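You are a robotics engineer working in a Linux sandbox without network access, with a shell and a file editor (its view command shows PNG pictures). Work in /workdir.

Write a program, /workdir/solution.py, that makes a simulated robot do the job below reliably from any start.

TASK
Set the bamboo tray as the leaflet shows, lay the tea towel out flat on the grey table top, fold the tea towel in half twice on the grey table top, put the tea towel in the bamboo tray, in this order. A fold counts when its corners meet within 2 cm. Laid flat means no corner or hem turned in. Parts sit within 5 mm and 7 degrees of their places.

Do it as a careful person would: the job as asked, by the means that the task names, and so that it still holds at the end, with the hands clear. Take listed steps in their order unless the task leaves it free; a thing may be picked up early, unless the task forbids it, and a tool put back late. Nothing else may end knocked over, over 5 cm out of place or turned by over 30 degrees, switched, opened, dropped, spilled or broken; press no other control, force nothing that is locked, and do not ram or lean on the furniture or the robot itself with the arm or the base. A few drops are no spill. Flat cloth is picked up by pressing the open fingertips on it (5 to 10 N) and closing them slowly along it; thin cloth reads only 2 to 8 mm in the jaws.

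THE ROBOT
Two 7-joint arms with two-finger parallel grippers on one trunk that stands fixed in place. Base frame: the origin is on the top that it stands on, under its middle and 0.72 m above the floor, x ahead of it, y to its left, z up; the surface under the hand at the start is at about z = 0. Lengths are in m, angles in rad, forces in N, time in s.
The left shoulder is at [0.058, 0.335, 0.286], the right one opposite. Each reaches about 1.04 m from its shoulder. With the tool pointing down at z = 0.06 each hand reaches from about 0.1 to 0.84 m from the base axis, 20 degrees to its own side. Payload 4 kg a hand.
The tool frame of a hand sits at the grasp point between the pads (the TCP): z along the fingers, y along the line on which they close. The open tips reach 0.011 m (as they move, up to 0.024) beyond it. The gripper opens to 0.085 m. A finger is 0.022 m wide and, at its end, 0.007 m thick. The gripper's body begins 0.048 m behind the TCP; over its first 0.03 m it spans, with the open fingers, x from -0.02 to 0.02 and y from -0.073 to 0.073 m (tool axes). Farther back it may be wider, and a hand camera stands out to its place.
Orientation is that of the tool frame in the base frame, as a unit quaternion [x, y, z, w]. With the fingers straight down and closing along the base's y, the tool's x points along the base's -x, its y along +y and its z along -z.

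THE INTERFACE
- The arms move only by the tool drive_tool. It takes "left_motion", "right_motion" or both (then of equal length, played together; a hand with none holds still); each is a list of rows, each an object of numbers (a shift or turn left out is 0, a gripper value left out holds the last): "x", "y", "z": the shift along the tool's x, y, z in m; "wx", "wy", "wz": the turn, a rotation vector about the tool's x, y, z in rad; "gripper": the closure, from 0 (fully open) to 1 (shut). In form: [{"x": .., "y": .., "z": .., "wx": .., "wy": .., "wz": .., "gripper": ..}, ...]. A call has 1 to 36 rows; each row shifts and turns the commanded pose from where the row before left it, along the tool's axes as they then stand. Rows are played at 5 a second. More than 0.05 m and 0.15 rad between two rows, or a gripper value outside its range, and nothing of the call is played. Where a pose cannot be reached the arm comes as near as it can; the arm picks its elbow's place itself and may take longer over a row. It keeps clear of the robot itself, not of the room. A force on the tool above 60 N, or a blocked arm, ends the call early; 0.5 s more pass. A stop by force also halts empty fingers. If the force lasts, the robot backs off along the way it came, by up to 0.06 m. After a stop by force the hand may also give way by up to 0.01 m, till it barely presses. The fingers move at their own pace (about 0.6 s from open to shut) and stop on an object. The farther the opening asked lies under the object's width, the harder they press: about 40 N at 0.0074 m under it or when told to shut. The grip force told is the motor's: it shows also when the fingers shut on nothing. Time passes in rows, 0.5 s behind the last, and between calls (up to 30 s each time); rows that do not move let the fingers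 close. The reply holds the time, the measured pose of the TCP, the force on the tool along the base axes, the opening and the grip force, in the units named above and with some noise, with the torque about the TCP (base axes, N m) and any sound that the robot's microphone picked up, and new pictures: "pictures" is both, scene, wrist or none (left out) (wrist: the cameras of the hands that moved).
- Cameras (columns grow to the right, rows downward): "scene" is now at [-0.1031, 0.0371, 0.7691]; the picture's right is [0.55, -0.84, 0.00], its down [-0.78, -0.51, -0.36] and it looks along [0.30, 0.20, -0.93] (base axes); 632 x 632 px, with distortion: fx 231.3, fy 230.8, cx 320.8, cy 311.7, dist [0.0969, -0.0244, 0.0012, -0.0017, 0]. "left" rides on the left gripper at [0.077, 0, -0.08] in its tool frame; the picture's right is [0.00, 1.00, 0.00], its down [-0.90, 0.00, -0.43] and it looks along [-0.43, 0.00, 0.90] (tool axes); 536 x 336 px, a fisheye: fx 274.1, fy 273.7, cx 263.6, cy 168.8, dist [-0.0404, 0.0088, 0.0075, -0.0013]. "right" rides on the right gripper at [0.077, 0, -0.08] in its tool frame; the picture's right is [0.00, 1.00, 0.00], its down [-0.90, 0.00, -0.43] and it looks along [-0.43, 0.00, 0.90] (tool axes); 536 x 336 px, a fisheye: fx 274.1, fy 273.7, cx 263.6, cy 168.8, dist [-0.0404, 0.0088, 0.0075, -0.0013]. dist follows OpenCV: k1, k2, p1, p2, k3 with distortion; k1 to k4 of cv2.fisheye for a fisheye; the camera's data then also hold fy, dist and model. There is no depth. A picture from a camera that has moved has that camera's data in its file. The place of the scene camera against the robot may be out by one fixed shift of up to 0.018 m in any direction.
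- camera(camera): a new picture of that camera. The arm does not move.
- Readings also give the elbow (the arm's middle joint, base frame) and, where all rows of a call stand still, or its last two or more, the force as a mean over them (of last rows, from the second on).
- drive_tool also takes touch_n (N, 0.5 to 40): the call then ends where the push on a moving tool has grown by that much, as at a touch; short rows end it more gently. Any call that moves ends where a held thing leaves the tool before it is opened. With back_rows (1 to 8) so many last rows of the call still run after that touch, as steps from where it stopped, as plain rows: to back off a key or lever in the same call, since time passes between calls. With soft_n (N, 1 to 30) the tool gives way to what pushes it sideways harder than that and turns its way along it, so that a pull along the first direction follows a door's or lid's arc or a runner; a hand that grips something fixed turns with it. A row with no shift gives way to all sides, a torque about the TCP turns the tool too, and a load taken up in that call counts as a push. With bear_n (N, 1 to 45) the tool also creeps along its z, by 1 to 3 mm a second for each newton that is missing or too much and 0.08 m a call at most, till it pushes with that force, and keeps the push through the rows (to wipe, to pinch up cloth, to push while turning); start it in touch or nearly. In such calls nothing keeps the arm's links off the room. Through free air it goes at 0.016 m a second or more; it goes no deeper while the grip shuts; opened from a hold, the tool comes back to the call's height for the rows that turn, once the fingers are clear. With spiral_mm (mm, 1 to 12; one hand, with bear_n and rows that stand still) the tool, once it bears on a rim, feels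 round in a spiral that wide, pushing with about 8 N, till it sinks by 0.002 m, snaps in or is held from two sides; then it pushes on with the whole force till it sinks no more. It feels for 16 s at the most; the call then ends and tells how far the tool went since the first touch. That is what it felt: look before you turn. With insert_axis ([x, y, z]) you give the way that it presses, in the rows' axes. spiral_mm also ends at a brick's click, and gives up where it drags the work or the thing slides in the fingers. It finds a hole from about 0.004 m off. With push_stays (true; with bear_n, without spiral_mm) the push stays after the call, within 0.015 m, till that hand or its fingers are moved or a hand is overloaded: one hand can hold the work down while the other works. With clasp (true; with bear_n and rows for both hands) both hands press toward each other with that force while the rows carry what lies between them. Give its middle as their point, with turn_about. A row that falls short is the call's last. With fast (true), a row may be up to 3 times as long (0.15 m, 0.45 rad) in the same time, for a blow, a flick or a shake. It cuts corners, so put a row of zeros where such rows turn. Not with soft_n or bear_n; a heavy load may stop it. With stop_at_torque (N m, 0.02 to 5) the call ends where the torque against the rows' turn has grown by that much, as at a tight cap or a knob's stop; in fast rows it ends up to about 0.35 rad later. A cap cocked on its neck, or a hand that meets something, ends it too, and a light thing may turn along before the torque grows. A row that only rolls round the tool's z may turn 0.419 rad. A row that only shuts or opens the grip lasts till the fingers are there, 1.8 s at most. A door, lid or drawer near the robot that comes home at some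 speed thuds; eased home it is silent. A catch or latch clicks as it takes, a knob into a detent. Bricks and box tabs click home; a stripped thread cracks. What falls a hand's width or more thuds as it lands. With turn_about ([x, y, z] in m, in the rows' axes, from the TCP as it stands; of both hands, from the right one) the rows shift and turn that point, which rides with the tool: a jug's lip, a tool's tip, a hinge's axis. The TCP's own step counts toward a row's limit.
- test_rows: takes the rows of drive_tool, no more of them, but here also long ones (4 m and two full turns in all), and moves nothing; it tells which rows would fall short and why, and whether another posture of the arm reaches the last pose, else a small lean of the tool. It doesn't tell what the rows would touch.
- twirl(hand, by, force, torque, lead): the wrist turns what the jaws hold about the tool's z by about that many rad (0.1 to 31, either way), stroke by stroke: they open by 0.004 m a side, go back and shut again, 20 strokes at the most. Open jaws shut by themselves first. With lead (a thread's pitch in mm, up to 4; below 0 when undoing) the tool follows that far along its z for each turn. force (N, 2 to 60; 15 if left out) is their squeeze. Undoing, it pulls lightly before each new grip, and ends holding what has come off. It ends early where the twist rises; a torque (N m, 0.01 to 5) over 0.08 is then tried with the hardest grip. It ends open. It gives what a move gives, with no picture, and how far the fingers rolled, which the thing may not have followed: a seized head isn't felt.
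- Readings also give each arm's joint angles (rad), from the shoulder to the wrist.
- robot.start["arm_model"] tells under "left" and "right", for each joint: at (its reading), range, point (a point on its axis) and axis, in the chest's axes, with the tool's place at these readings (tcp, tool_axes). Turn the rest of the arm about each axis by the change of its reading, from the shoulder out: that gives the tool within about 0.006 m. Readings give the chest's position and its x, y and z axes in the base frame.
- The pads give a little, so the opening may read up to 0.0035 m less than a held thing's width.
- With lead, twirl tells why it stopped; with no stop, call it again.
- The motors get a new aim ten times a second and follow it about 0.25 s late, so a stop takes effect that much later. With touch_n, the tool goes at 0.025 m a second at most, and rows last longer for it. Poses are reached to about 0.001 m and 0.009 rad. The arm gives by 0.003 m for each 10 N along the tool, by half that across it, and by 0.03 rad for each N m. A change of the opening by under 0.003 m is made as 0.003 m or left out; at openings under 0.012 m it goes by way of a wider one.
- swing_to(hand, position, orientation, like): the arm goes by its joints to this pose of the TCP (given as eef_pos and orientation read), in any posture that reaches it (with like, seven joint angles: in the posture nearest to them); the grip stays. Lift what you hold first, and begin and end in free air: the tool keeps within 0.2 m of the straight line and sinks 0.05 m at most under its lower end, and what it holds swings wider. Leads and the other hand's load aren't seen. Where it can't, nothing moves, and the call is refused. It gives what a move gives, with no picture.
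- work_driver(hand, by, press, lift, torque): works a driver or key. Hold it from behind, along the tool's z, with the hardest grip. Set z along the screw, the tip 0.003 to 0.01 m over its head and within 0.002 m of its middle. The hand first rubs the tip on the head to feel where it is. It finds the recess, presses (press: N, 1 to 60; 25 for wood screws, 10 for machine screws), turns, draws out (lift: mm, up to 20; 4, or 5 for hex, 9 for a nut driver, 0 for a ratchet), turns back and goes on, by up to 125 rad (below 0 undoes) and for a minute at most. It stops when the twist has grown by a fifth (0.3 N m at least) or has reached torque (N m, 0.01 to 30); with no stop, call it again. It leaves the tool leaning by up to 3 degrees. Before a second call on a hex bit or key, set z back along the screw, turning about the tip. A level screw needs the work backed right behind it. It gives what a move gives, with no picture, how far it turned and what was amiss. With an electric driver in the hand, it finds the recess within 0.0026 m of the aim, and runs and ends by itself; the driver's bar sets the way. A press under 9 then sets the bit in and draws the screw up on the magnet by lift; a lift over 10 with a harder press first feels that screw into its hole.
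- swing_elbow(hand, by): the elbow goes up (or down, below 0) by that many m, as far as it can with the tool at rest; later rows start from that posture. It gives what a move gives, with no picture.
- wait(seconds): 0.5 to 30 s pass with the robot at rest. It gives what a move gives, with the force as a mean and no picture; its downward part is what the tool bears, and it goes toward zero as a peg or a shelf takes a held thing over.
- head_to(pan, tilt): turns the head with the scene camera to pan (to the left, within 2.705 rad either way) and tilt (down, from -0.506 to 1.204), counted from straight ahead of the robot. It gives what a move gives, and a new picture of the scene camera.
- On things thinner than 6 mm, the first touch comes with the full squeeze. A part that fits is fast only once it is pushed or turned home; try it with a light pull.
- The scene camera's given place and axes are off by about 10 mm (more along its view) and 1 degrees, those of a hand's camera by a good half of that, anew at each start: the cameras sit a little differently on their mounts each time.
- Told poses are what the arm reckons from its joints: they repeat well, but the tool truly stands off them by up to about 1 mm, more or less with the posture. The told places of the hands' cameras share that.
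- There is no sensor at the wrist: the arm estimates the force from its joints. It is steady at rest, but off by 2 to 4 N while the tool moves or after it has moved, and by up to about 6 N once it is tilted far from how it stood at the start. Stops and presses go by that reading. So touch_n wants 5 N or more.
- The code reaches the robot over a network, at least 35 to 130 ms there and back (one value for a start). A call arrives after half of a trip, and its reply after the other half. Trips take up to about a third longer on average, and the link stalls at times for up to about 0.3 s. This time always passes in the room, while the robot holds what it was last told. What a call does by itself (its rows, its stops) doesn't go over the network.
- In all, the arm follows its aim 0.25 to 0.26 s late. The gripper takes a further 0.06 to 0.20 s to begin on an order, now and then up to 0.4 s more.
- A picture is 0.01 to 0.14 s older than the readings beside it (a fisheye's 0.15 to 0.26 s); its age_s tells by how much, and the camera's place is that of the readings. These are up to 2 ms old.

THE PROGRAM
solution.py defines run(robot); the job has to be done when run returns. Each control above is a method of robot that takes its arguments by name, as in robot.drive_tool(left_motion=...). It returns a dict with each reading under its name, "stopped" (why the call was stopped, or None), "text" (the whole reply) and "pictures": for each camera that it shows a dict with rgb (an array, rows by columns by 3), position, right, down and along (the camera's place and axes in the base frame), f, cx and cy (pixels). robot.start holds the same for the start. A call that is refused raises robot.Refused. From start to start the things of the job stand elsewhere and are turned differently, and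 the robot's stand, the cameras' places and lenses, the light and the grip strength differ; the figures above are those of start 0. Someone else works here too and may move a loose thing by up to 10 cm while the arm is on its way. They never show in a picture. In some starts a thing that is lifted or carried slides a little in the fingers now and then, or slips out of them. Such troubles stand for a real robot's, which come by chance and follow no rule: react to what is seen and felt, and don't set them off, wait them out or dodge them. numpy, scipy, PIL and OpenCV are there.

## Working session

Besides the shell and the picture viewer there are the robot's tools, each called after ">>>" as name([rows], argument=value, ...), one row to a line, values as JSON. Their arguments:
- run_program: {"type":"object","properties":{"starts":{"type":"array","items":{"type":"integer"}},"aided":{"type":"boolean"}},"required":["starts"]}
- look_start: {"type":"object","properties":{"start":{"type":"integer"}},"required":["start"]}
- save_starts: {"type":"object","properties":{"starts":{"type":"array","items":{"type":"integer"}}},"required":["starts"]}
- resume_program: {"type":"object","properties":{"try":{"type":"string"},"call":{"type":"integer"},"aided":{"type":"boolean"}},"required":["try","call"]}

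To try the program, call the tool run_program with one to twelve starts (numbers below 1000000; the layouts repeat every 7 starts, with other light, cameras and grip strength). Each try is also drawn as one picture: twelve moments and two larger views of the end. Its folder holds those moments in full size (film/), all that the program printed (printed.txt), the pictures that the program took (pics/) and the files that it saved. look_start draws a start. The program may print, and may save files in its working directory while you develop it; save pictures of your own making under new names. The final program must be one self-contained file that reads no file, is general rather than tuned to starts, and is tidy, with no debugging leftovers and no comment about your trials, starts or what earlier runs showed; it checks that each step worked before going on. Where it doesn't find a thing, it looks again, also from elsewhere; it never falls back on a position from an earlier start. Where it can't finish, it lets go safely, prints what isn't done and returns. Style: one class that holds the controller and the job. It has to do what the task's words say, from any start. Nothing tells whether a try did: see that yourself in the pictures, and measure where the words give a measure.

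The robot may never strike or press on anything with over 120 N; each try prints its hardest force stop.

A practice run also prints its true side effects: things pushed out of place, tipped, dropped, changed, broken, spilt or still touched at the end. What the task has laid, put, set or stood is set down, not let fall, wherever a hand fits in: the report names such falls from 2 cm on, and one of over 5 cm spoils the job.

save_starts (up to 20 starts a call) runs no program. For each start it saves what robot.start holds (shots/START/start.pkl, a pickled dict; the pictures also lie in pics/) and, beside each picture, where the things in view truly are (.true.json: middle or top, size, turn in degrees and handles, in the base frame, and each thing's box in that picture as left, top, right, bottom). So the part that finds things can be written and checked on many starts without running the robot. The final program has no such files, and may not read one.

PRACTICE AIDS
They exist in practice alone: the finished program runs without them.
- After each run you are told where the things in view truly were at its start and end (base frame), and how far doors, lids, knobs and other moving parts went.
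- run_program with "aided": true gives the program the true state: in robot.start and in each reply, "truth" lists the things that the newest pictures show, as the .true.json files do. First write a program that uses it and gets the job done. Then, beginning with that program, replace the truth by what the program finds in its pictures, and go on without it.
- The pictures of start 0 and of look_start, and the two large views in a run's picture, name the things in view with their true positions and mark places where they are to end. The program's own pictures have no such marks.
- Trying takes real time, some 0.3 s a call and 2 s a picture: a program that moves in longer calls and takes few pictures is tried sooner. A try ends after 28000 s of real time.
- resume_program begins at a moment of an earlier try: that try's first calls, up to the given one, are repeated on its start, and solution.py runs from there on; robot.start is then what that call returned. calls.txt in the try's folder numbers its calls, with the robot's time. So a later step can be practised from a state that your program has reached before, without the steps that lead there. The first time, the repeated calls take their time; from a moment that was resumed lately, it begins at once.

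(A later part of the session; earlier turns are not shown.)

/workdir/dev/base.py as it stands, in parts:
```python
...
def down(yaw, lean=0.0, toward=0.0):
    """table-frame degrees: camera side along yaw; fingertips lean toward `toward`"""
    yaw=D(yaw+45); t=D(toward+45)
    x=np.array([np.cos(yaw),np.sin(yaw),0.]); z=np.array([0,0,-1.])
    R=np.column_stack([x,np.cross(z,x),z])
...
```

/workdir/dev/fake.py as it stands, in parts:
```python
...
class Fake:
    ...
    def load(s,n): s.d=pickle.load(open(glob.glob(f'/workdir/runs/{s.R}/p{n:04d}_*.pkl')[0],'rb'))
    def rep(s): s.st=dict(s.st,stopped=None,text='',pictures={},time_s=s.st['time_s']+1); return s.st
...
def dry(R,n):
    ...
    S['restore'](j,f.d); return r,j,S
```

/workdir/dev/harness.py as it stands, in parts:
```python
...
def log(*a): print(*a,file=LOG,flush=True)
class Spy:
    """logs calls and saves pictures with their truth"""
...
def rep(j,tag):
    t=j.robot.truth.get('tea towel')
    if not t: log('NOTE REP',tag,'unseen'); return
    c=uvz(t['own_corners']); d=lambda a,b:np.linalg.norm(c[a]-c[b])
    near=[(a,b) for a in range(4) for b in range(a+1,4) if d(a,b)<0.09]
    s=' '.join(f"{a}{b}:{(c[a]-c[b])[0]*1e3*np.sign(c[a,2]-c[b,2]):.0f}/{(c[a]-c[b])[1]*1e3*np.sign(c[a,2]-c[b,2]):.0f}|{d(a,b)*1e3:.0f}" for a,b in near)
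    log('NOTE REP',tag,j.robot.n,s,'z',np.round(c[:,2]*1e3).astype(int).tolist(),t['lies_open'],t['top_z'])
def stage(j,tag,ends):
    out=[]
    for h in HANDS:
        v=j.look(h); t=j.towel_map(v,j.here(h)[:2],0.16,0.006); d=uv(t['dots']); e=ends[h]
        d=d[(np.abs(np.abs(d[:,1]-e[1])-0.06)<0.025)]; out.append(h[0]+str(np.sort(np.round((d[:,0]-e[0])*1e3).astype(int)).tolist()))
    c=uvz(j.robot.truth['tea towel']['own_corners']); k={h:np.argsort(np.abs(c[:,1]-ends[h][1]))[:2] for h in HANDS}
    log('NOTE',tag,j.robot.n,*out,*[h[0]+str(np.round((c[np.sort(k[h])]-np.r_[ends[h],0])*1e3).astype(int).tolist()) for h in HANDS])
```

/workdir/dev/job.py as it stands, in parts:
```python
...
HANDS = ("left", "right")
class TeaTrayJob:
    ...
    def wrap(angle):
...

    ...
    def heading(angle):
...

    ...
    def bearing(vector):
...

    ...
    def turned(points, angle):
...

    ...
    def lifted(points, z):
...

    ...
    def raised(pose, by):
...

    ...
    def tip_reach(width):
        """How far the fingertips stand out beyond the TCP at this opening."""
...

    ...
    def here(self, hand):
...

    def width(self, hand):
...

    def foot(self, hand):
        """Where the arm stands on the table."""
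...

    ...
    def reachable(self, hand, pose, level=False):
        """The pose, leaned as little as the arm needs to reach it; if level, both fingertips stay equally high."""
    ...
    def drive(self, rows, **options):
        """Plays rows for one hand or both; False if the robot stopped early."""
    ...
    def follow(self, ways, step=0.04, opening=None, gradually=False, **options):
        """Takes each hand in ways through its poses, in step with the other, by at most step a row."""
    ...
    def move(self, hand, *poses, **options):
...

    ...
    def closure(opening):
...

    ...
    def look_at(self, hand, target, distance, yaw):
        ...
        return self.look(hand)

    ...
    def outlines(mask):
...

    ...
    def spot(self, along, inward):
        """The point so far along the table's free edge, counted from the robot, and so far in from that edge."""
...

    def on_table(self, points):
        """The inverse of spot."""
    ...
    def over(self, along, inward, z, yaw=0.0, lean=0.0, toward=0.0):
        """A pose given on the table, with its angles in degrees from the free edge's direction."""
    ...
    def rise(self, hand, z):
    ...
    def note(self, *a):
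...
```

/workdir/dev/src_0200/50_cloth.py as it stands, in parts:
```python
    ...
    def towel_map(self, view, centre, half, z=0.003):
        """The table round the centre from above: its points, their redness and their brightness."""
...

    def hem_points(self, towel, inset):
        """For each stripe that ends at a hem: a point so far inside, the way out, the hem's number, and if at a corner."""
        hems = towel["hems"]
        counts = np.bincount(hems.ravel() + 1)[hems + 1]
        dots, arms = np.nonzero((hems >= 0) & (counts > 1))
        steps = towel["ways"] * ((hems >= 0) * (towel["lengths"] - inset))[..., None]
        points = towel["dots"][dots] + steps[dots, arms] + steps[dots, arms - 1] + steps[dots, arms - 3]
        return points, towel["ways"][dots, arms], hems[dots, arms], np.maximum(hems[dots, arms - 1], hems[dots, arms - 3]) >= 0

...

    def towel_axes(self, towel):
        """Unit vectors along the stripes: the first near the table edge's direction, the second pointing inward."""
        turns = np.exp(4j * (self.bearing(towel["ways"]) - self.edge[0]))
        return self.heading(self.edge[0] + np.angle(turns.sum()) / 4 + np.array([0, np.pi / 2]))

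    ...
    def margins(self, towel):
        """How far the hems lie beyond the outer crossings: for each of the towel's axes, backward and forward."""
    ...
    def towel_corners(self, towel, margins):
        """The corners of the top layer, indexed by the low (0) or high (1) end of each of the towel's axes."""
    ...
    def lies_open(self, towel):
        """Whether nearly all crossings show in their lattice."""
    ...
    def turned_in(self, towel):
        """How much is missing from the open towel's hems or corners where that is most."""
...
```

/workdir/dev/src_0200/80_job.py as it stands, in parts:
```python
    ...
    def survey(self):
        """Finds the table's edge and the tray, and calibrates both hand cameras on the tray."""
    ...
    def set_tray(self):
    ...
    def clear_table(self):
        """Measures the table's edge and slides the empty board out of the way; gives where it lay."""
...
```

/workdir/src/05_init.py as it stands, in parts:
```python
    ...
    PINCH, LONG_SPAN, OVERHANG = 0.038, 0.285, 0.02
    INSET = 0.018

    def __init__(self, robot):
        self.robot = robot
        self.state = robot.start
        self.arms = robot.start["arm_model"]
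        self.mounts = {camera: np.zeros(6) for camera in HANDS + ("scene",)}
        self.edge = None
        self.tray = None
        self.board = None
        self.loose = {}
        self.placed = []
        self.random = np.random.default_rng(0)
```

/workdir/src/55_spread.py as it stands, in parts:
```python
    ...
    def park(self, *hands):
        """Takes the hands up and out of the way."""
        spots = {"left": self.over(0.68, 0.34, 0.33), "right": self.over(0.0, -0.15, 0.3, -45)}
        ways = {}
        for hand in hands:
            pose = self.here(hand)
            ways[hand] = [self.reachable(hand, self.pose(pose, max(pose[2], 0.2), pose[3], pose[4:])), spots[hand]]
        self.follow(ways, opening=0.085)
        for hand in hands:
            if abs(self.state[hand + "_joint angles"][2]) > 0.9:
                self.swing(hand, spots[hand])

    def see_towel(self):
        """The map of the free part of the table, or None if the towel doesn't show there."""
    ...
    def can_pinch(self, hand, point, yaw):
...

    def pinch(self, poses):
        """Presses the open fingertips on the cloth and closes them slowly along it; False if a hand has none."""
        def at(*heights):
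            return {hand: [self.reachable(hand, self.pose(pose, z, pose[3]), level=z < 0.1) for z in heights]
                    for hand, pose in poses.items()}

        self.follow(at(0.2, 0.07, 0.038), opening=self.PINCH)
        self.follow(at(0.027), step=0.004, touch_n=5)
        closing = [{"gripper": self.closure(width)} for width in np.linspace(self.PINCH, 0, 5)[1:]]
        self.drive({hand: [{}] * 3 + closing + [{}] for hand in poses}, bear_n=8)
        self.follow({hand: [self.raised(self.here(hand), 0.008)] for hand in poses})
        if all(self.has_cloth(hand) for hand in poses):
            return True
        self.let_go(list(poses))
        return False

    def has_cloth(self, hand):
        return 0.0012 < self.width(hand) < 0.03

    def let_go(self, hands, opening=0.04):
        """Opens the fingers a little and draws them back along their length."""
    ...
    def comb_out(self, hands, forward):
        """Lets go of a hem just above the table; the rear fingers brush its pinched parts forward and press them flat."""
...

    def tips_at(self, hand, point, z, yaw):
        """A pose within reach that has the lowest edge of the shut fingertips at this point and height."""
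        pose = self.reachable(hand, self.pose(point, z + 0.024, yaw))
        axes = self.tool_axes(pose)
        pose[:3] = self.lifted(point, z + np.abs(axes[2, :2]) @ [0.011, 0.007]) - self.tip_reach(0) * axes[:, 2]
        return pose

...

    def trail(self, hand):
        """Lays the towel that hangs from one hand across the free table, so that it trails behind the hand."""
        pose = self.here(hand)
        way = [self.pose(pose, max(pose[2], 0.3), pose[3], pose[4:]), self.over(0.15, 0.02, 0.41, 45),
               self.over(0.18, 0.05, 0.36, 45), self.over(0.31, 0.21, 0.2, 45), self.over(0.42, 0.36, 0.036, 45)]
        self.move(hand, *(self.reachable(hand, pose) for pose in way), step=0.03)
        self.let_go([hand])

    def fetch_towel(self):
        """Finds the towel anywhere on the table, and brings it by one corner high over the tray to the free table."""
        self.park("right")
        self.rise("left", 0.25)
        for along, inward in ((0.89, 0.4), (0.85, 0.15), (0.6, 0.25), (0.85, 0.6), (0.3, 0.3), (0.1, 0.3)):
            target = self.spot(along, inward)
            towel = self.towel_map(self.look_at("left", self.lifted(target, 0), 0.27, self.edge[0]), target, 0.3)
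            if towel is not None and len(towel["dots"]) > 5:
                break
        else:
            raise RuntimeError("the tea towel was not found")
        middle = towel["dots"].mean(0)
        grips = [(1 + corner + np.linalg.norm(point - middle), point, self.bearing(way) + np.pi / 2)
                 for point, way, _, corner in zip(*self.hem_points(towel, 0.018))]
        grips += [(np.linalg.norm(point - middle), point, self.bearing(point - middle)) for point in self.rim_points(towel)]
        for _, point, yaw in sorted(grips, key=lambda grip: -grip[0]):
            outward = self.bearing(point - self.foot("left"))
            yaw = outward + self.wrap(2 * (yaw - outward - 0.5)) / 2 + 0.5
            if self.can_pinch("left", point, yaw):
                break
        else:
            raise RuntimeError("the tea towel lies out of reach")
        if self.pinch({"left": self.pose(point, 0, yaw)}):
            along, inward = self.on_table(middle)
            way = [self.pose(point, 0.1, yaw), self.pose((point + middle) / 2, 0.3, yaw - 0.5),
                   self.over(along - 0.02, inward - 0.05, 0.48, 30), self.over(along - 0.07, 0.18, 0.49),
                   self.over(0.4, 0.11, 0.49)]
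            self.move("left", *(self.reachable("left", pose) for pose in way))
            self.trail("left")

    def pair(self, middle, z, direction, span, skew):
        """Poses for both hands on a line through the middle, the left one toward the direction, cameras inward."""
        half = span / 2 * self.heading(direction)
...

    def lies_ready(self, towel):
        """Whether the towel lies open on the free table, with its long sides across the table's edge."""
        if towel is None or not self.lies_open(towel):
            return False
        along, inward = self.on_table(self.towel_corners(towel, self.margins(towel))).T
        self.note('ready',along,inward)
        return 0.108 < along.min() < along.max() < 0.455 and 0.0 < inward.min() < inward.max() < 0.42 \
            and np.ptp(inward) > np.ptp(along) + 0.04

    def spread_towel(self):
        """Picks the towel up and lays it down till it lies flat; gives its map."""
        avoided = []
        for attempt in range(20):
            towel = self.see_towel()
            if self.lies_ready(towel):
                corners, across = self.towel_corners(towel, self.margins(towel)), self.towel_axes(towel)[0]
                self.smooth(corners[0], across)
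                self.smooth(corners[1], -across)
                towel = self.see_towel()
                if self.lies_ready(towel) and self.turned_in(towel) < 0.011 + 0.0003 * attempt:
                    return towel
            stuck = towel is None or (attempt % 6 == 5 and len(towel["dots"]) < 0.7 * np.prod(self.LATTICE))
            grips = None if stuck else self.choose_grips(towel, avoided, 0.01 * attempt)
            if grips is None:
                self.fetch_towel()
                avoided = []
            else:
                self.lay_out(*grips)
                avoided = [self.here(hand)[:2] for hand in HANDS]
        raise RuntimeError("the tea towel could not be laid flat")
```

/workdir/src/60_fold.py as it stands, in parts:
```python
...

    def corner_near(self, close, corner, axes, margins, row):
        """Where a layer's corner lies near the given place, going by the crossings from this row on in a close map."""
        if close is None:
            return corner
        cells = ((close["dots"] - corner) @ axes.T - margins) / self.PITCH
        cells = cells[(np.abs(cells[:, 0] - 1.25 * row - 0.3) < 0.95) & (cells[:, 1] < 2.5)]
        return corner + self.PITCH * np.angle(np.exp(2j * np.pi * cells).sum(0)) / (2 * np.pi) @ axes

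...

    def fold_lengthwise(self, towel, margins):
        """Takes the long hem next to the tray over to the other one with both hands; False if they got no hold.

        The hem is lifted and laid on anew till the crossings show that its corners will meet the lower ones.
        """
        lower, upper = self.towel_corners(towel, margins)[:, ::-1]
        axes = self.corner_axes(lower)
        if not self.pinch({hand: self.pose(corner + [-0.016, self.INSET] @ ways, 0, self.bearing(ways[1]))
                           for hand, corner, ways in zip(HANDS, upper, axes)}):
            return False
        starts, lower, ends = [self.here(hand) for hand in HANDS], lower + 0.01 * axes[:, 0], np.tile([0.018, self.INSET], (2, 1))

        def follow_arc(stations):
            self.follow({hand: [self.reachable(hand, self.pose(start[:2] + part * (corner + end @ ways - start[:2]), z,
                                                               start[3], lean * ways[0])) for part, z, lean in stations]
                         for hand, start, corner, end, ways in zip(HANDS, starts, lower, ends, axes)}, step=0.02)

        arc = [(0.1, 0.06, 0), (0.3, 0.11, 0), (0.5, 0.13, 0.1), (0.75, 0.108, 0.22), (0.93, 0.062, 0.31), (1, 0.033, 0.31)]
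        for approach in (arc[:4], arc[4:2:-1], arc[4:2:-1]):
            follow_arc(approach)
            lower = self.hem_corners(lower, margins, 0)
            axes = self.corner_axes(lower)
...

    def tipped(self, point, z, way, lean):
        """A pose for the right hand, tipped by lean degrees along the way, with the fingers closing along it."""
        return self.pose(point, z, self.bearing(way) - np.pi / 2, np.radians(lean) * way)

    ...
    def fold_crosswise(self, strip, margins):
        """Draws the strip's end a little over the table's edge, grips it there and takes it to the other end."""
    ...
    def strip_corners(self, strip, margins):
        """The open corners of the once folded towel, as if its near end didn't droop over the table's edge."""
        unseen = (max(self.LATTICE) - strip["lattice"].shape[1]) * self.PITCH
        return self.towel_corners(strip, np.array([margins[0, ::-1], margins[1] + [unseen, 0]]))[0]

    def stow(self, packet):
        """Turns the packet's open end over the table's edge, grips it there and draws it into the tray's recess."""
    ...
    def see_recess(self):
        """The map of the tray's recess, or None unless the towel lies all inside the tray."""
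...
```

View /workdir/v/a.png

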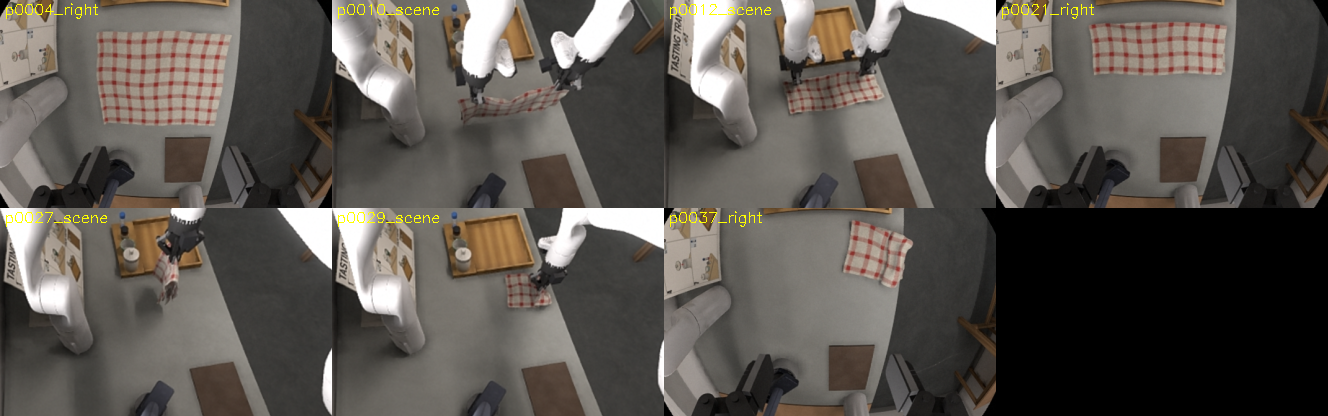

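View /workdir/start0/pics/000_scene.png

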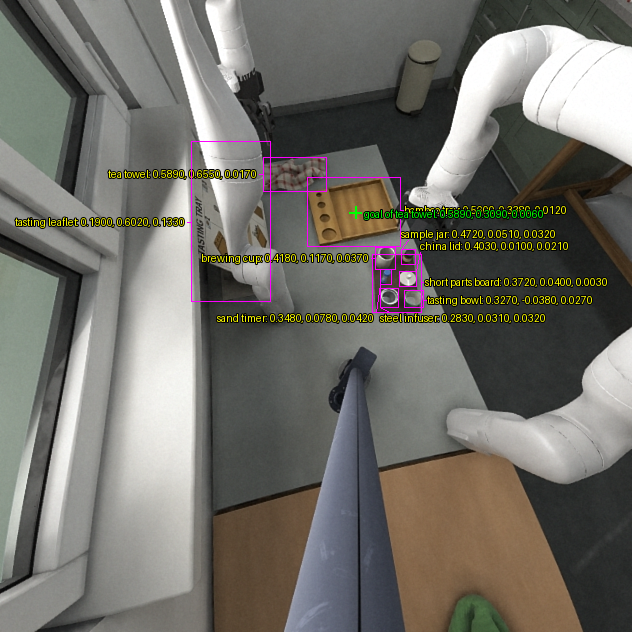

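```bash
cd /workdir; cat src/35_rings.py
```

```text
    # ------------------------------------------------------------------ round parts

    def ring_scores(self, views, centre, reach, z, radii, tint=None):
        """Points round the centre, and for each how well circles about it at height z follow edges in all views."""
        pitch = 0.001
        margin = round(max(radii) / pitch) + 4
        points = self.grid(centre, reach + margin * pitch, pitch)
        offsets = self.grid(np.zeros(2), margin * pitch, pitch)
        ring = sum(np.exp(-0.5 * ((np.linalg.norm(offsets, axis=-1) - radius) / (0.8 * pitch)) ** 2) for radius in radii)
        ring = (ring / ring.sum()).astype(np.float32)
        kernels = np.moveaxis(self.heading(2 * self.bearing(offsets)), -1, 0).astype(np.float32) * ring
        total, seen = 0, 0
        for view in views:
            colours = np.log(self.sample(view, self.lifted(points, z)) + 15)
            if tint is not None:
                colours = (colours @ np.float32(tint))[..., None]
            gx, gy = (ndimage.gaussian_filter(colours, (0.8, 0.8, 0), order=order) for order in ((0, 1, 0), (1, 0, 0)))
            energy = (gx * gx + gy * gy).sum(-1)
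            strongest = ndimage.maximum_filter(np.nan_to_num(energy), 5)
            weight = 1 / (strongest + 0.03 * np.sqrt(strongest) + 1e-6)
            for part, kernel in zip((gx * gx - gy * gy, 2 * gx * gy), kernels):
                total = total + cv2.filter2D(np.nan_to_num(part.sum(-1) * weight), -1, kernel)
            seen = seen + cv2.filter2D(np.isfinite(energy).astype(np.float32), -1, ring)
        inner = np.s_[margin:-margin, margin:-margin]
        return points[inner], (total / np.maximum(seen, 0.6 * len(views)))[inner]

    @staticmethod
    def peak(points, scores):
        """The place and the height of the highest score."""
        top = points.reshape(-1, 2)[scores.argmax()]
        weights = np.maximum(scores - 0.8 * scores.max(), 0) * (np.linalg.norm(points - top, axis=-1) < 0.003) + 1e-12
        return np.average(points, (0, 1), np.dstack([weights] * 2)), scores.max()

    def part_scores(self, views, name, foot, reach):
        part = self.PARTS[name]
        return self.ring_scores(views, foot, reach, foot[2] + part["rim"], part["rings"], part.get("tint"))

    def part_near(self, views, name, foot, reach=0.008):
        """Where the part's foot stands if that is close to the given place, else None."""
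        place, score = self.peak(*self.part_scores(views, name, foot, reach))
        self.note('near',name,place-foot[:2],score)
        return np.r_[place, foot[2]] if score > 0.22 and np.abs(place - foot[:2]).max() < reach - 0.002 else None

    def seat_of(self, name):
        part = self.PARTS[name]
        return np.r_[self.on_tray(self.WELLS[part["well"]]), part["seat"]]

    def free_wells(self):
        return [well for well in range(4) if all(self.PARTS[name]["well"] != well for name in self.placed)]

    def standing(self):
        """The foot of each part that is known to stand somewhere."""
        return {**self.loose, **{name: self.seat_of(name) for name in self.placed}}

    def find_parts(self, target, wanted):
        """Looks round the target from three sides for the parts that are not yet placed, the plainest first."""
        yaw = self.bearing(target - self.foot("left"))
        views = [self.look_at("left", self.lifted(target, 0.03), 0.24, yaw + turn) for turn in (1.4, 0, -1.4)]
        self.loose = {}
        for name in ("lid", "timer", "cup", "bowl", "jar", "infuser"):
            if name in self.placed:
                continue
            finds = []
            for z in (0.0, self.FLOOR):
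                points, scores = self.part_scores(views, name, self.lifted(target, z), 0.2)
                for other, foot in self.standing().items():
                    apart = self.PARTS[name]["rings"][0] + self.PARTS[other]["rings"][0] - 0.012
                    scores[np.linalg.norm(points - foot[:2], axis=-1) < apart] = 0
                place, score = self.peak(points, scores)
                finds.append((score, *place, z))
            self.note('find',name,*max(finds))
            if max(finds)[0] > 0.25:
                self.loose[name] = np.array(max(finds)[1:])
        return wanted in self.loose

    def search_parts(self, wanted, last_seen):
        """Finds the part: near where it was last seen, else anywhere on the free table."""
        others = [self.spot(along, inward) for along, inward in ((0.3, 0.14), (0.55, 0.2), (0.2, 0.3), (0.45, 0.3))]
        if not any(self.find_parts(target[:2], wanted) for target in [last_seen] + others):
            raise RuntimeError(f"the {wanted} was not found standing on the table")

    def hand_points(self, pose, width):
        """Points on the fingers, the gripper's body and its camera."""
        gap, tip = width / 2, self.tip_reach(width)
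        slices = [(0.011, gap, tip), (0.011, gap + 0.007, tip), (0.011, gap + 0.016, tip - 0.038),
                  (0.02, 0.6 * gap + 0.042, -0.042), (0.02, 0.073, -0.05), (0.035, 0.035, -0.05), (0.035, 0, -0.05)]
        points = [[x, y, z] for half, out, z in slices for x in (-half, 0, half) for y in (-out, out)]
        points += [[x, y, -0.065] for x in (0.055, 0.08, 0.1) for y in (-0.022, 0, 0.022)]
        return pose[:3] + np.array(points) @ self.tool_axes(pose).T

    def clearance(self, points, but=()):
        """The least gap between the points and the tray's rim or a standing part."""
        inside = np.abs(self.turned(points[:, :2] - self.tray[:2], -self.tray[2])) - self.TRAY
        gaps = [np.maximum(np.abs(inside.max(1) + 0.005) - 0.005, points[:, 2] - self.RIM)]
        for name, foot in self.standing().items():
            if name not in but:
                part = self.PARTS[name]
                gaps.append(np.maximum(np.linalg.norm(points[:, :2] - foot[:2], axis=1) - part["rings"][0],
                                       points[:, 2] - foot[2] - part["height"]))
        return np.min(gaps)

    def roomy_yaw(self, tcp, width, liked, but=()):
        """The yaw near the liked one that leaves the left hand the most room at this place."""
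        def merit(turn):
            pose = self.pose(tcp, tcp[2], liked + turn)
            twist = abs(self.wrap(pose[3] - self.outward("left", pose)))
            return min(self.clearance(self.hand_points(pose, width), but), 0.012) - 0.002 * abs(turn) - (twist > 2.7)

        return liked + max(np.radians(np.arange(-180, 180, 10)), key=merit)

    def carrying_height(self, start, end):
        """How high a carried part's foot has to be to pass from start to end."""
        way = np.linspace(start[:2], end[:2], 40)
        tops = [foot[2] + self.PARTS[other]["height"] for other, foot in self.standing().items()
                if np.linalg.norm(way - foot[:2], axis=1).min() < self.PARTS[other]["rings"][0] + 0.05]
        return max(tops + [self.RIM]) + 0.02

    def rise(self, hand, z):
        pose = self.here(hand)
        self.move(hand, self.reachable(hand, self.pose(pose, max(z, pose[2]), pose[3], pose[4:])), step=0.03)

    def pick_part(self, name):
        """Grips the part where it stands; gives its foot's place in the tool's axes, or None if it isn't held."""
        part, foot = self.PARTS[name], self.loose.pop(name)
        opening = min(0.085, part["grip"] + 0.024)
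        above = part["height"] - part["depth"] + self.tip_reach(part["grip"])
        yaw = self.roomy_yaw(foot + above * UP, opening, self.tray[2] - 0.5)
        hover = self.pose(foot[:2] - 0.012 * self.heading(yaw), max(0.11, foot[2] + part["height"] + 0.055), yaw)
        self.rise("left", 0.15)
        self.move("left", self.pose(hover, 0.15, yaw), hover, opening=opening)
        foot = self.part_near([self.look("left")], name, foot)
        if foot is None:
            return None
        self.move("left", self.pose(foot, hover[2] - 0.012, yaw))
        if not self.move("left", self.pose(foot, foot[2] + above, yaw), step=0.005, touch_n=7):
            return None
        self.set_opening(["left"], 0, rows=4)
        if not self.holds(name):
            self.set_opening(["left"], opening, rows=2)
            return None
        pose = self.here("left")
        return (foot - pose[:3]) @ self.tool_axes(pose) * [1, 0, 1]

    def holds(self, name):
        return abs(self.width("left") - self.PARTS[name]["grip"]) < 0.004

    def carry(self, held, yaw, *feet, **options):
        """Takes the foot of the held part through these places."""
        axes = self.tool_axes(self.pose((0, 0), 0, yaw))
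        return self.move("left", *(np.r_[foot - axes @ held, yaw, 0, 0] for foot in feet), **options)

    def lower(self, held, yaw, foot):
        """Lowers the held part toward this place till it touches; gives how far above the place that was."""
        self.carry(held, yaw, foot - 0.006 * UP, step=0.002, touch_n=5)
        return self.here("left")[2] - held[2] - foot[2]

    def mouth_for(self, view, name):
        """Where the part is to enter its well or vessel, if that shows where it is expected."""
        part, seat = self.PARTS[name], self.seat_of(name)
        if "into" in part:
            foot = self.part_near([view], part["into"], self.seat_of(part["into"]))
            if foot is None:
                return None
            return np.r_[foot[:2] + np.clip(seat - foot, -0.001, 0.001)[:2], foot[2] + self.PARTS[part["into"]]["height"]]
        place, score = self.peak(*self.ring_scores([view], seat, 0.008, self.BLOCK, [self.WELL_RADII[part["well"]]]))
        self.note('well',name,place-seat[:2],score)
        return np.r_[place, self.BLOCK] if score > 0.3 and np.abs(place - seat[:2]).max() < 0.006 else None

    def place_part(self, name, held):
        """Carries the held part to its seat and lets it go there; False if it was lost or would not go in."""
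        part = self.PARTS[name]
        below = [other for other in self.placed if self.PARTS[other]["well"] == part["well"]]
        top = max([self.RIM] + [self.PARTS[other]["seat"] + self.PARTS[other]["height"] for other in below])
        for _ in range(3):
            seat = self.seat_of(name)
            yaw = self.roomy_yaw(seat + held[2] * UP, part["grip"] + 0.02, self.tray[2], below)
            beside = self.on_tray(self.WELLS[part["well"]] - [0.01, 0.085])
            high = max(self.carrying_height(self.here("left"), beside), top + 0.02)
            self.rise("left", high + held[2])
            self.carry(held, yaw, self.lifted(beside, high), self.lifted(beside, top + 0.02), step=0.03)
            if not self.holds(name):
                return False
            mouth = self.mouth_for(self.look("left"), name)
            if mouth is not None:
                break
            self.find_tray()
        else:
            return False
        self.carry(held, yaw, self.lifted(mouth[:2], top + 0.02), mouth + 0.014 * UP, step=0.02)
        if not self.holds(name):
            return False
        allowed = min(0.55 * (mouth[2] - seat[2]), 0.008)
        short = self.lower(held, yaw, self.lifted(mouth[:2], seat[2]))
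        self.note('short',name,short)
        if allowed < short < mouth[2] - seat[2] + 0.006 and self.holds(name):
            self.drive({"left": [{}, {}]}, bear_n=8, spiral_mm=3)
            short = self.here("left")[2] - held[2] - seat[2]
            self.note('short',name,short,self.state['stopped'] or '')
        if not (-0.004 < short < allowed and self.holds(name)):
            return False
        self.set_opening(["left"], part["grip"] + 0.02, rows=3)
        return True

    def set_aside(self, name, held):
        """Stands the held part on the flat floor of the tray's recess, where it can be gripped anew."""
        yaw, spot = self.here("left")[3], self.lifted(self.on_tray(self.RECESS), self.FLOOR)
        high = self.carrying_height(self.here("left"), spot)
        self.rise("left", high + held[2])
        self.carry(held, yaw, self.lifted(spot[:2], high), spot + 0.02 * UP, step=0.03)
        if self.holds(name):
            self.lower(held, yaw, spot - 0.006 * UP)
        self.set_opening(["left"], self.PARTS[name]["grip"] + 0.02, rows=3)

    def is_seated(self, name):
        """Looks at the part from close above, and at the tray from afar; a part beside its seat counts as loose."""
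        part, seat, yaw = self.PARTS[name], self.seat_of(name), self.here("left")[3]
        high = max(0.135, seat[2] + part["height"] + 0.06)
        self.rise("left", high)
        for turn in (0, 1.5):
            facing = yaw - turn * np.sign(self.wrap(yaw - self.outward("left", self.here("left"))))
            self.move("left", self.pose(seat[:2] - 0.012 * self.heading(facing), high, facing), opening=0.085)
            view = self.look("left")
            self.find_tray([well for well in self.free_wells() if well != part["well"]])
            seat = self.seat_of(name)
            foot = self.part_near([view], name, seat, 0.014)
            if foot is not None:
                self.loose[name] = foot
                if np.linalg.norm(foot - seat) < 0.0045:
                    return True
        return False

    def set_part(self, name):
        """Sets the part in its place; one that has once gone astray may lean, and is first stood on a flat floor."""
        last_seen, astray = self.spot(0.3, 0.14), False
        for _ in range(8):
            if name not in self.loose:
                self.rise("left", 0.18)
                self.search_parts(name, last_seen)
            last_seen = self.loose[name]
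            held = self.pick_part(name)
            if held is None:
                continue
            may_lean = astray and np.linalg.norm(last_seen[:2] - self.on_tray(self.RECESS)) > 0.04
            if not may_lean and self.place_part(name, held):
                if self.is_seated(name):
                    self.placed.append(name)
                    del self.loose[name]
                    return
                last_seen = self.seat_of(name)
            else:
                if self.holds(name):
                    self.set_aside(name, held)
                last_seen = self.here("left")
                self.rise("left", 0.18)
                self.set_opening(["left"], 0.085)
            astray = True
        raise RuntimeError(f"the {name} could not be set in its place")

    def note(self, *a):
        log('NOTE', *[x if isinstance(x, str) else r3(x, 4) for x in a])

    def mark(self, tag):
        rep(self, tag)
```

```bash
cd /workdir; rm -rf dev/src_0510; cp -r src dev/src_0510; python3 - <<'E'
import re
p='src/50_cloth.py'; s=open(p).read()
a=s.index('    def hem_points'); b=s.index('    def towel_axes')
s=s[:a]+'''    def hem_points(self, towel, inset, aside):
        """For each stripe that ends at a hem: a point inset from it, the way out, and the hem's number.

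        Fourth comes how many stripes show on both hems of the corner that the stripe is next to, if any;
        there the point lies aside from the other hem.
        """
        hems = towel["hems"]
        counts = np.bincount(hems.ravel() + 1)[hems + 1] * (hems >= 0)
        dots, arms = np.nonzero(counts > 1)
        ahead, beside = (towel["ways"] * ((counts > 1) * (towel["lengths"] - by))[..., None] for by in (inset, aside))
        points = towel["dots"][dots] + ahead[dots, arms] + beside[dots, arms - 1] + beside[dots, arms - 3]
        corners = np.minimum(counts[dots, arms], np.maximum(counts[dots, arms - 1], counts[dots, arms - 3]))
        return points, towel["ways"][dots, arms], hems[dots, arms], corners

    def rim_points(self, towel):
        """Points a little inside the towel's outline."""
        outline = max(self.outlines(ndimage.binary_erosion(towel["area"], iterations=6)), key=len, default=None)
        return np.zeros((0, 2)) if outline is None else towel["points"][outline[::5, 0, 1], outline[::5, 0, 0]]

'''+s[b:]
open(p,'w').write(s)

p='src/55_spread.py'; s=open(p).read()
s=s.replace('self.over(0.0, -0.15, 0.3, -45)}','self.over(-0.08, -0.26, 0.3, -60)}')
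a=s.index('    def pinch('); b=s.index('    def has_cloth')
s=s[:a]+'''    def pinch(self, poses, opening):
        """Presses the open fingertips on the cloth and closes them slowly along it; False if a hand has none."""
        def at(*heights):
            return {hand: [self.reachable(hand, self.pose(pose, z, pose[3]), level=z < 0.1) for z in heights]
                    for hand, pose in poses.items()}

        self.follow(at(0.2, 0.07, 0.038), opening=opening)
        self.follow(at(self.tip_reach(opening) + 0.004), step=0.004, touch_n=5)
        self.drive({hand: [{}] * 3 + self.finger_rows(opening, 0) + [{}] for hand in poses}, bear_n=8)
        self.follow({hand: [self.raised(self.here(hand), 0.008)] for hand in poses})
        if all(self.has_cloth(hand) for hand in poses):
            return True
        self.unpinch(list(poses))
        return False

    def finger_rows(self, start, end):
        """Rows that take the fingers slowly from one opening to another."""
        return [{"gripper": self.closure(width)} for width in np.linspace(start, end, 1 + round(abs(end - start) / 0.0095))[1:]]

    def unpinch(self, hands):
        """Sets the shut fingertips down and opens them while they press, which draws the pinched cloth flat again."""
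        starts = {hand: self.here(hand) for hand in hands}
        self.follow({hand: [self.pose(pose, 0.028, pose[3], pose[4:])] for hand, pose in starts.items()}, step=0.005)
        self.drive({hand: [{}] * 3 + self.finger_rows(0, 0.05) + [{}] for hand in hands}, bear_n=6)
        self.follow({hand: [self.raised(pose, 0.04)] for hand, pose in starts.items()}, step=0.02)

'''+s[b:]
a=s.index('    def tips_at'); b=s.index('    def lies_ready')
s=s[:a]+'''    def trail(self, hand):
        """Draws the towel that hangs from one hand over the table's edge and across the free table."""
        pose = self.here(hand)
        way = [(0.15, -0.08, 0.44), (0.06, -0.1, 0.3), (0.15, 0.02, 0.2), (0.3, 0.22, 0.1), (0.42, 0.38, 0.04)]
        if not self.VIA:
            way = [(0.15, 0.02, 0.41), (0.18, 0.05, 0.36), (0.31, 0.21, 0.2), (0.42, 0.36, 0.04)]
        way = [self.pose(pose, max(pose[2], 0.3), pose[3], pose[4:])] + [self.over(*place, -37) for place in way]
        self.move(hand, *(self.reachable(hand, pose, level=pose[2] < 0.1) for pose in way), step=0.03)
        self.unpinch([hand])

    def search_towel(self):
        """The map of the towel, wherever it lies on the table."""
        self.park("right")
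        self.rise("left", 0.25)
        for along, inward in ((0.89, 0.4), (0.85, 0.15), (0.6, 0.25), (0.85, 0.6), (0.3, 0.3), (0.1, 0.3)):
            target = self.spot(along, inward)
            towel = self.towel_map(self.look_at("left", self.lifted(target, 0), 0.27, self.edge[0]), target, 0.3)
            if towel is not None and len(towel["dots"]) > 5:
                return towel
        raise RuntimeError("the tea towel was not found")

    def draw_out(self, towel, held):
        """Takes the towel by its plainest corner, or else far from where it was held, and trails it across the table."""
        middle = towel["dots"].mean(0)
        tips, (points, _, _, corners) = self.hem_points(towel, 0, 0)[0], self.hem_points(towel, 0.028, 0.028)
        grips = [(0.1 * corner, point, tip - point) for tip, point, corner in zip(tips, points, corners) if corner > 2]
        grips += [(0.5 * min(np.linalg.norm(point - place) for place in held or [middle]), point, point - middle)
                  for point in self.rim_points(towel)]
        for _, point, way in sorted(grips, key=lambda grip: -grip[0] - 0.02 * self.random.random()):
            yaw = self.bearing(way) - np.pi / 2
            yaw += np.pi * (abs(self.wrap(yaw - self.bearing(point - self.foot("left")))) > 2.7)
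            if self.can_pinch("left", point, yaw):
                break
        else:
            raise RuntimeError("the tea towel lies out of reach")
        self.note('draw',self.on_table(point))
        self.park("right")
        if self.pinch({"left": self.pose(point, 0, yaw)}, self.PINCH):
            along, inward = self.on_table(middle)
            way = [self.pose(point, 0.1, yaw), self.pose((point + middle) / 2, 0.3, yaw)]
            if along > 0.5:
                way += [self.over(along - 0.02, inward - 0.05, 0.48, -37), self.over(along - 0.07, 0.18, 0.49, -37)]
            self.move("left", *(self.reachable("left", pose) for pose in way + [self.over(0.35, 0.11, 0.49, -37)]))
            self.trail("left")

    def pair(self, middle, z, direction, span, skew):
        """Poses for both hands on a line through the middle, the left one toward the direction, cameras inward."""
        half = span / 2 * self.heading(direction)
        return {"left": self.reachable("left", self.pose(middle + half, z, direction + np.pi + skew), level=z < 0.1),
                "right": self.reachable("right", self.pose(middle - half, z, direction + skew), level=z < 0.1)}

    def follow_pairs(self, *pairs, **options):
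        return self.follow({hand: [pair[hand] for pair in pairs] for hand in HANDS}, **options)

    def choose_grips(self, options):
        """Of the options (score, two points, way out of the hem) the best that both hands can pinch, or None."""
        slant = self.edge[0] + np.pi / 4
        for score, first, second, way in sorted(options, key=lambda option: -option[0])[:60]:
            middle, span = (first + second) / 2, np.linalg.norm(first - second)
            direction, skew = slant + self.wrap(2 * (self.bearing(first - second) - slant)) / 2, 0.45 * (span < 0.225)
            if span > 0.15 and np.all(np.abs(self.on_table([first, second]) - [0.285, 0.225]) < 0.22) and all(
                    self.can_pinch(hand, pose[:2], pose[3])
                    for hand, pose in self.pair(middle, 0.024, direction, span, skew).items()):
                self.note('grips',score,self.on_table(middle),np.degrees(direction-self.edge[0]),span)
                return middle, direction, span, skew, 1 if way @ self.heading(direction + np.pi / 2) >= 0 else -1
        return None

    def hem_grips(self, towel, least):
        """Grips at the ends of the longest stretch of one hem, best at its corners; None if none scores the least."""
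        options = []
        for (first, way, hem, corner), (second, _, other_hem, other_corner) in combinations(
                zip(*self.hem_points(towel, self.ACROSS, self.ASIDE)), 2):
            score = np.linalg.norm(first - second) + 0.08 * (corner > 1) + 0.08 * (other_corner > 1)
            if hem == other_hem and score > least:
                options.append((score + 0.03 * self.random.random(), first, second, way))
        return self.choose_grips(options)

    def diagonal_grips(self, towel):
        """Grips at two opposite corners, or None unless the towel's outline is long enough to reach from one to the other."""
        options = [(np.linalg.norm(first - second), first, second, np.zeros(2))
                   for first, second in combinations(self.rim_points(towel), 2)]
        return self.choose_grips([option for option in options if option[0] > 0.33])

    def lay_out(self, middle, direction, span, skew, sense):
        """Lifts the towel with both hands, pulls it taut between them and lays it down, the same side up, behind them."""
        if not self.pinch(self.pair(middle, 0.024, direction, span, skew), self.PINCH):
            return
        centre, slant = self.spot(0.283, 0.208), self.edge[0] + np.pi / 4
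        self.follow_pairs(self.pair(middle, 0.12, direction, span, skew),
                          self.pair((middle + centre) / 2, 0.28, (direction + slant) / 2, span, skew),
                          self.pair(centre, 0.38, slant, span, skew))
        if all(self.has_cloth(hand) for hand in HANDS):
            self.follow_pairs(self.pair(centre, 0.38, slant, 0.44, skew), step=0.002, touch_n=5)
        span = np.linalg.norm(self.here("left")[:2] - self.here("right")[:2]) - 0.006
        self.note('span',span,self.width('left'),self.width('right'))
        if span > 0.345:
            direction, sense, reach, drop = self.edge[0] + 0.96, 1, 0.03, 0.25
        elif span + 2 * self.ASIDE > 0.31:
            direction, reach, drop = self.edge[0] + np.pi / 2, 0.14 - self.ACROSS, 0.29 - self.ACROSS
        else:
            direction, reach, drop = self.edge[0], 0.18 - self.ACROSS, 0.37 - self.ACROSS
        forward = sense * self.heading(direction + np.pi / 2)
        if all(self.has_cloth(hand) for hand in HANDS):
            way = [(-drop, drop + 0.04), (-0.9 * drop, drop + 0.01), (-0.7 * drop, 0.85 * drop), (-0.3 * drop, 0.4 * drop),
                   (0.012, 0.05), (0, 0.036)]
            self.follow_pairs(*(self.pair(centre + (reach + ahead) * forward, z, direction, span, skew) for ahead, z in way),
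                              step=0.03)
        if self.both_hold():
            self.unpinch(HANDS)

    def both_hold(self):
        """Whether both hands still hold the towel, down at the table; if not, the one that does lays it down."""
        holders = [hand for hand in HANDS if self.has_cloth(hand)]
        if len(holders) == 2 and self.here("left")[2] < 0.05:
            return True
        idle = [hand for hand in HANDS if hand not in holders[:1]]
        self.let_go(idle)
        self.park(*idle)
        for hand in holders[:1]:
            self.trail(hand)
        return False

'''+s[b:]
a=s.index('    def spread_towel')
s=s[:a]+'''    def open_up(self, towel, lays):
        """Does the next move toward opening the towel after so many lays since it was trailed; gives the new count."""
        grips = None
        if towel is not None and len(towel["dots"]) > 5 and lays < 8:
            grips = self.hem_grips(towel, min(0.2 + 0.03 * lays, 0.32))
            if grips is None and lays == 0:
                grips = self.diagonal_grips(towel)
        elif lays < 8:
            towel = self.search_towel()
        if grips is None:
            self.draw_out(towel, self.held)
        else:
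            self.lay_out(*grips)
        self.held = [self.here(hand)[:2] for hand in HANDS if self.here(hand)[2] < 0.15]
        return 0 if grips is None else lays + 1

    def spread_towel(self):
        """Picks the towel up and lays it down till it lies flat; gives its map."""
        lays = 0
        for attempt in range(30):
            towel = self.see_towel()
            if self.lies_ready(towel) and self.turned_in(towel) < 0.011 + 0.0003 * attempt:
                return towel
            lays = self.open_up(towel, lays)
        raise RuntimeError("the tea towel could not be laid flat")
'''
open(p,'w').write(s)

p='src/05_init.py'; s=open(p).read()
s=s.replace("    INSET = 0.018\n","    ACROSS, ASIDE, VIA = 0.035, 0.022, True\n").replace("        self.placed = []\n","        self.placed = []\n        self.held = []\n")
open(p,'w').write(s)

p='src/60_fold.py'; s=open(p).read()
a=s.index('    def corner_near'); b=s.index('    def tipped')
s=s[:a]+'''    def fold_lengthwise(self, towel, margins):
        """Lifts the towel's long middle line with both hands till the halves hang together, and lays them down."""
        near, far = self.towel_corners(towel, margins).mean(0)
        middle, direction, span = (near + far) / 2, self.bearing(far - near), np.linalg.norm(far - near) - 0.1
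        if not self.pinch(self.pair(middle, 0.024, direction, span, 0), 0.055):
            return False
        way = [(0.2, 0.185), (0.22, 0.17), (0.262, 0.139), (0.318, 0.086), (0.36, 0.034)]
        self.follow_pairs(self.pair(middle, 0.17, direction, span, 0),
                          *(self.pair(self.spot(along, 0.2), z, self.edge[0] + np.pi / 2, span, 0) for along, z in way), step=0.02)
        if self.both_hold():
            self.comb_out(HANDS, self.heading(self.edge[0]))
        return True

'''+s[b:]
s=s.replace("np.array([margins[0, ::-1], margins[1] + [unseen, 0]])","margins + [[0, 0], [unseen, 0]]")
open(p,'w').write(s)
p='src/80_job.py'; s=open(p).read()
s=s.replace("            self.fetch_towel()\n","            self.draw_out(self.search_towel(), [])\n")
open(p,'w').write(s)
E
cat > dev/c2.py <<'E'
def dogs(j,t):
    c=np.array(j.robot.truth['tea towel']['own_corners']); I=j.towel_corners(t,j.margins(t)).reshape(4,2); ax=j.towel_axes(t); out={}
    for i,s in zip(I,np.array([[-1,-1],[-1,1],[1,-1],[1,1]])):
        k=np.linalg.norm(c[:,:2]-i,axis=1).argmin(); d=s@ax/2**.5
        out[int(k)]=dict(c=i,d=d,tip=(i-c[k,:2])@d,side=(i-c[k,:2])@j.turned(d,np.pi/2),z=c[k,2],g=any(np.linalg.norm(h-i)<0.09 for h in j.held))
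    return out
def dtxt(D): return ' '.join(f"{k}{'*' if D[k]['g'] else ':'}{D[k]['tip']*1e3:.0f}/{D[k]['side']*1e3:.0f}/z{D[k]['z']*1e3:.0f}" for k in sorted(D))
def run(robot):
    r=Spy(robot); j=r.job=TeaTrayJob(r); rng=np.random.default_rng(int(time.time()*1e6)%2**31); j.survey()
    j.ACROSS=rng.choice([0.035,0.05]); j.ASIDE=rng.choice([0.022,0.045]); j.VIA=rng.random()<0.65; log('NOTE X var',j.ACROSS,j.ASIDE,j.VIA)
    try: j.set_tray()
    except RuntimeError as e: log('NOTE X tray',e); return
    j.clear_table(); r.towel=True; j.draw_out(j.search_towel(),[]); j.held=[j.here('left')[:2]]; t0=j.state['time_s']; lays=opens=0
    while True:
        t=j.see_towel(); ok=t is not None and j.lies_open(t); late=j.state['time_s']>t0+330
        if ok: opens+=1; log('NOTE X open',r.n,dtxt(dogs(j,t)))
        else: log('NOTE X shut',r.n,r.truth['tea towel']['lies_open'])
        if ok and (opens>1 or late) and j.lies_ready(t): break
        if late: return
        lays=j.open_up(t,lays)
    m=j.margins(t); j.turned_in(t); rep(j,'FLAT'); j.fold_lengthwise(t,m); s=j.see_towel(); rep(j,'FOLD1')
    j.fold_crosswise(s,m); p=j.see_towel(); rep(j,'FOLD2')
    j.OVERHANG=0.03; j.stow(p); j.see_recess(); rep(j,'STOWED')
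E
python3 - <<'E'
p='/workdir/dev/harness.py'; s=open(p).read()
a=s.index("    near=[(a,b)"); b=s.index("def stage")
s=s[:a]+'''    s=' '.join(f"{a}{b}:{(c[b]-c[a])[0]*1e3:.0f}/{(c[b]-c[a])[1]*1e3:.0f}|{d(a,b)*1e3:.0f}" for a in range(4) for b in range(a+1,4) if d(a,b)<0.12)
    log('NOTE REP',tag,j.robot.n,s,'z',np.round(c[:,2]*1e3).astype(int).tolist(),t['lies_open'],t['top_z'])
'''+s[b:]
open(p,'w').write(s)
E
./mk.sh dev/c2.py; cat > dev/t11.py <<'E'
import sys; sys.path.insert(0,'/workdir/dev')
from fake import *
import time
r,j,S=dry('051_start30',202); j.note=lambda *a:print(*[x if isinstance(x,str) else np.round(x,3) for x in a]); f=r._r
def look(camera):
    v=dict(f.d['pic'],camera=f.d['cam']); st=j.state; j.state=f.d['state']; v.update(pose=j.here(f.d['cam']),width=j.width(f.d['cam'])); j.state=st; return v
j.look=look
for via in (1,0):
    j.VIA=via; t0=time.time(); j.draw_out(j.search_towel(),[]); print('t',time.time()-t0)
for R,ns in (('051_start30',(215,244,288,305,344,378)),('051_start33',(295,311,353)),('051_start32',(266,))):
  for n in ns:
    f.R=R; f.load(n); t0=time.time(); j.park('left','right'); print(R,n,j.open_up(j.see_towel(),0),round(time.time()-t0,1))
f.R='051_start33'; f.load(311); t=j.see_towel(); print(j.lies_ready(t)); j.fold_lengthwise(t,j.margins(t))
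for span in (0.19,0.236,0.27,0.316,0.4):
  for s in (1,-1):
    f.load(311); j.see_towel(); print(span,s); drive=j.follow_pairs
    j.follow_pairs=lambda *p,**k: None if 'touch_n' in k else drive(*p,**k)
    j.lay_out(j.spot(0.28,0.2),j.edge[0]+0.8,span,0.45*(span<0.225),s); j.follow_pairs=drive
E
python3 dev/t11.py 2>&1 | tail -70
```

```text
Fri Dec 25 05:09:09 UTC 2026
UNREACHABLE left [ 0.383  0.403  0.028 -1.403 -0.     0.   ]
UNREACHABLE left [ 0.383  0.403  0.028 -1.403 -0.     0.   ]
UNREACHABLE left [ 0.383  0.403  0.076 -1.403 -0.     0.   ]
051_start30 378 1 0.7
grips 0.476 [0.206 0.19 ] 94.685 0.303
span 0.434 0.003 0.003
UNREACHABLE left [ 0.383  0.403  0.036 -1.403  0.     0.   ]
UNREACHABLE left [ 0.383  0.403  0.028 -1.403  0.     0.   ]
UNREACHABLE left [ 0.383  0.403  0.028 -1.403  0.     0.   ]
UNREACHABLE left [ 0.383  0.403  0.076 -1.403  0.     0.   ]
051_start33 295 1 0.9
grips 0.488 [0.183 0.188] 86.873 0.311
span 0.434 0.003 0.003
UNREACHABLE left [ 0.383  0.403  0.036 -1.403  0.     0.   ]
UNREACHABLE left [ 0.383  0.403  0.028 -1.403  0.     0.   ]
UNREACHABLE left [ 0.383  0.403  0.028 -1.403  0.     0.   ]
UNREACHABLE left [ 0.383  0.403  0.076 -1.403  0.     0.   ]
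051_start33 311 1 0.7
grips 0.471 [0.203 0.192] 92.665 0.307
span 0.434 0.003 0.003
UNREACHABLE left [ 0.383  0.403  0.036 -1.403  0.    -0.   ]
UNREACHABLE left [ 0.383  0.403  0.028 -1.403  0.    -0.   ]
UNREACHABLE left [ 0.383  0.403  0.028 -1.403  0.    -0.   ]
UNREACHABLE left [ 0.383  0.403  0.076 -1.403  0.    -0.   ]
051_start33 353 1 0.7
grips 0.366 [0.286 0.34 ] -2.117 0.259
span 0.434 0.003 0.003
UNREACHABLE left [ 0.383  0.403  0.036 -1.403  0.    -0.   ]
UNREACHABLE left [ 0.383  0.403  0.028 -1.403  0.    -0.   ]
UNREACHABLE left [ 0.383  0.403  0.028 -1.403  0.    -0.   ]
UNREACHABLE left [ 0.383  0.403  0.076 -1.403  0.    -0.   ]
051_start32 266 1 0.8
ready [[0.138 0.417]
 [0.155 0.435]] [[ 0.013 -0.001]
 [ 0.367  0.357]]
False
0.19 1
span 0.184 0.003 0.003
UNREACHABLE left [ 0.375  0.353  0.036 -1.913 -0.     0.   ]
UNREACHABLE left [ 0.375  0.353  0.028 -1.913 -0.     0.   ]
UNREACHABLE left [ 0.375  0.353  0.028 -1.913 -0.     0.   ]
UNREACHABLE left [ 0.375  0.353  0.076 -1.913 -0.     0.   ]
0.19 -1
span 0.184 0.003 0.003
0.236 1
span 0.23 0.003 0.003
UNREACHABLE left [ 0.398  0.353  0.028 -2.363 -0.057 -0.056]
UNREACHABLE left [ 0.398  0.353  0.028 -2.363 -0.057 -0.056]
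0.236 -1
span 0.23 0.003 0.003
0.27 1
span 0.264 0.003 0.003
0.27 -1
span 0.264 0.003 0.003
0.316 1
span 0.31 0.003 0.003
0.316 -1
span 0.31 0.003 0.003
0.4 1
span 0.394 0.003 0.003
UNREACHABLE left [ 0.371  0.387  0.036 -1.403  0.    -0.   ]
UNREACHABLE left [ 0.371  0.387  0.028 -1.403  0.    -0.   ]
UNREACHABLE left [ 0.371  0.387  0.028 -1.403  0.    -0.   ]
UNREACHABLE left [ 0.371  0.387  0.076 -1.403  0.    -0.   ]
0.4 -1
span 0.394 0.003 0.003
UNREACHABLE left [ 0.371  0.387  0.036 -1.403  0.    -0.   ]
UNREACHABLE left [ 0.371  0.387  0.028 -1.403  0.    -0.   ]
UNREACHABLE left [ 0.371  0.387  0.028 -1.403  0.    -0.   ]
UNREACHABLE left [ 0.371  0.387  0.076 -1.403  0.    -0.   ]
```

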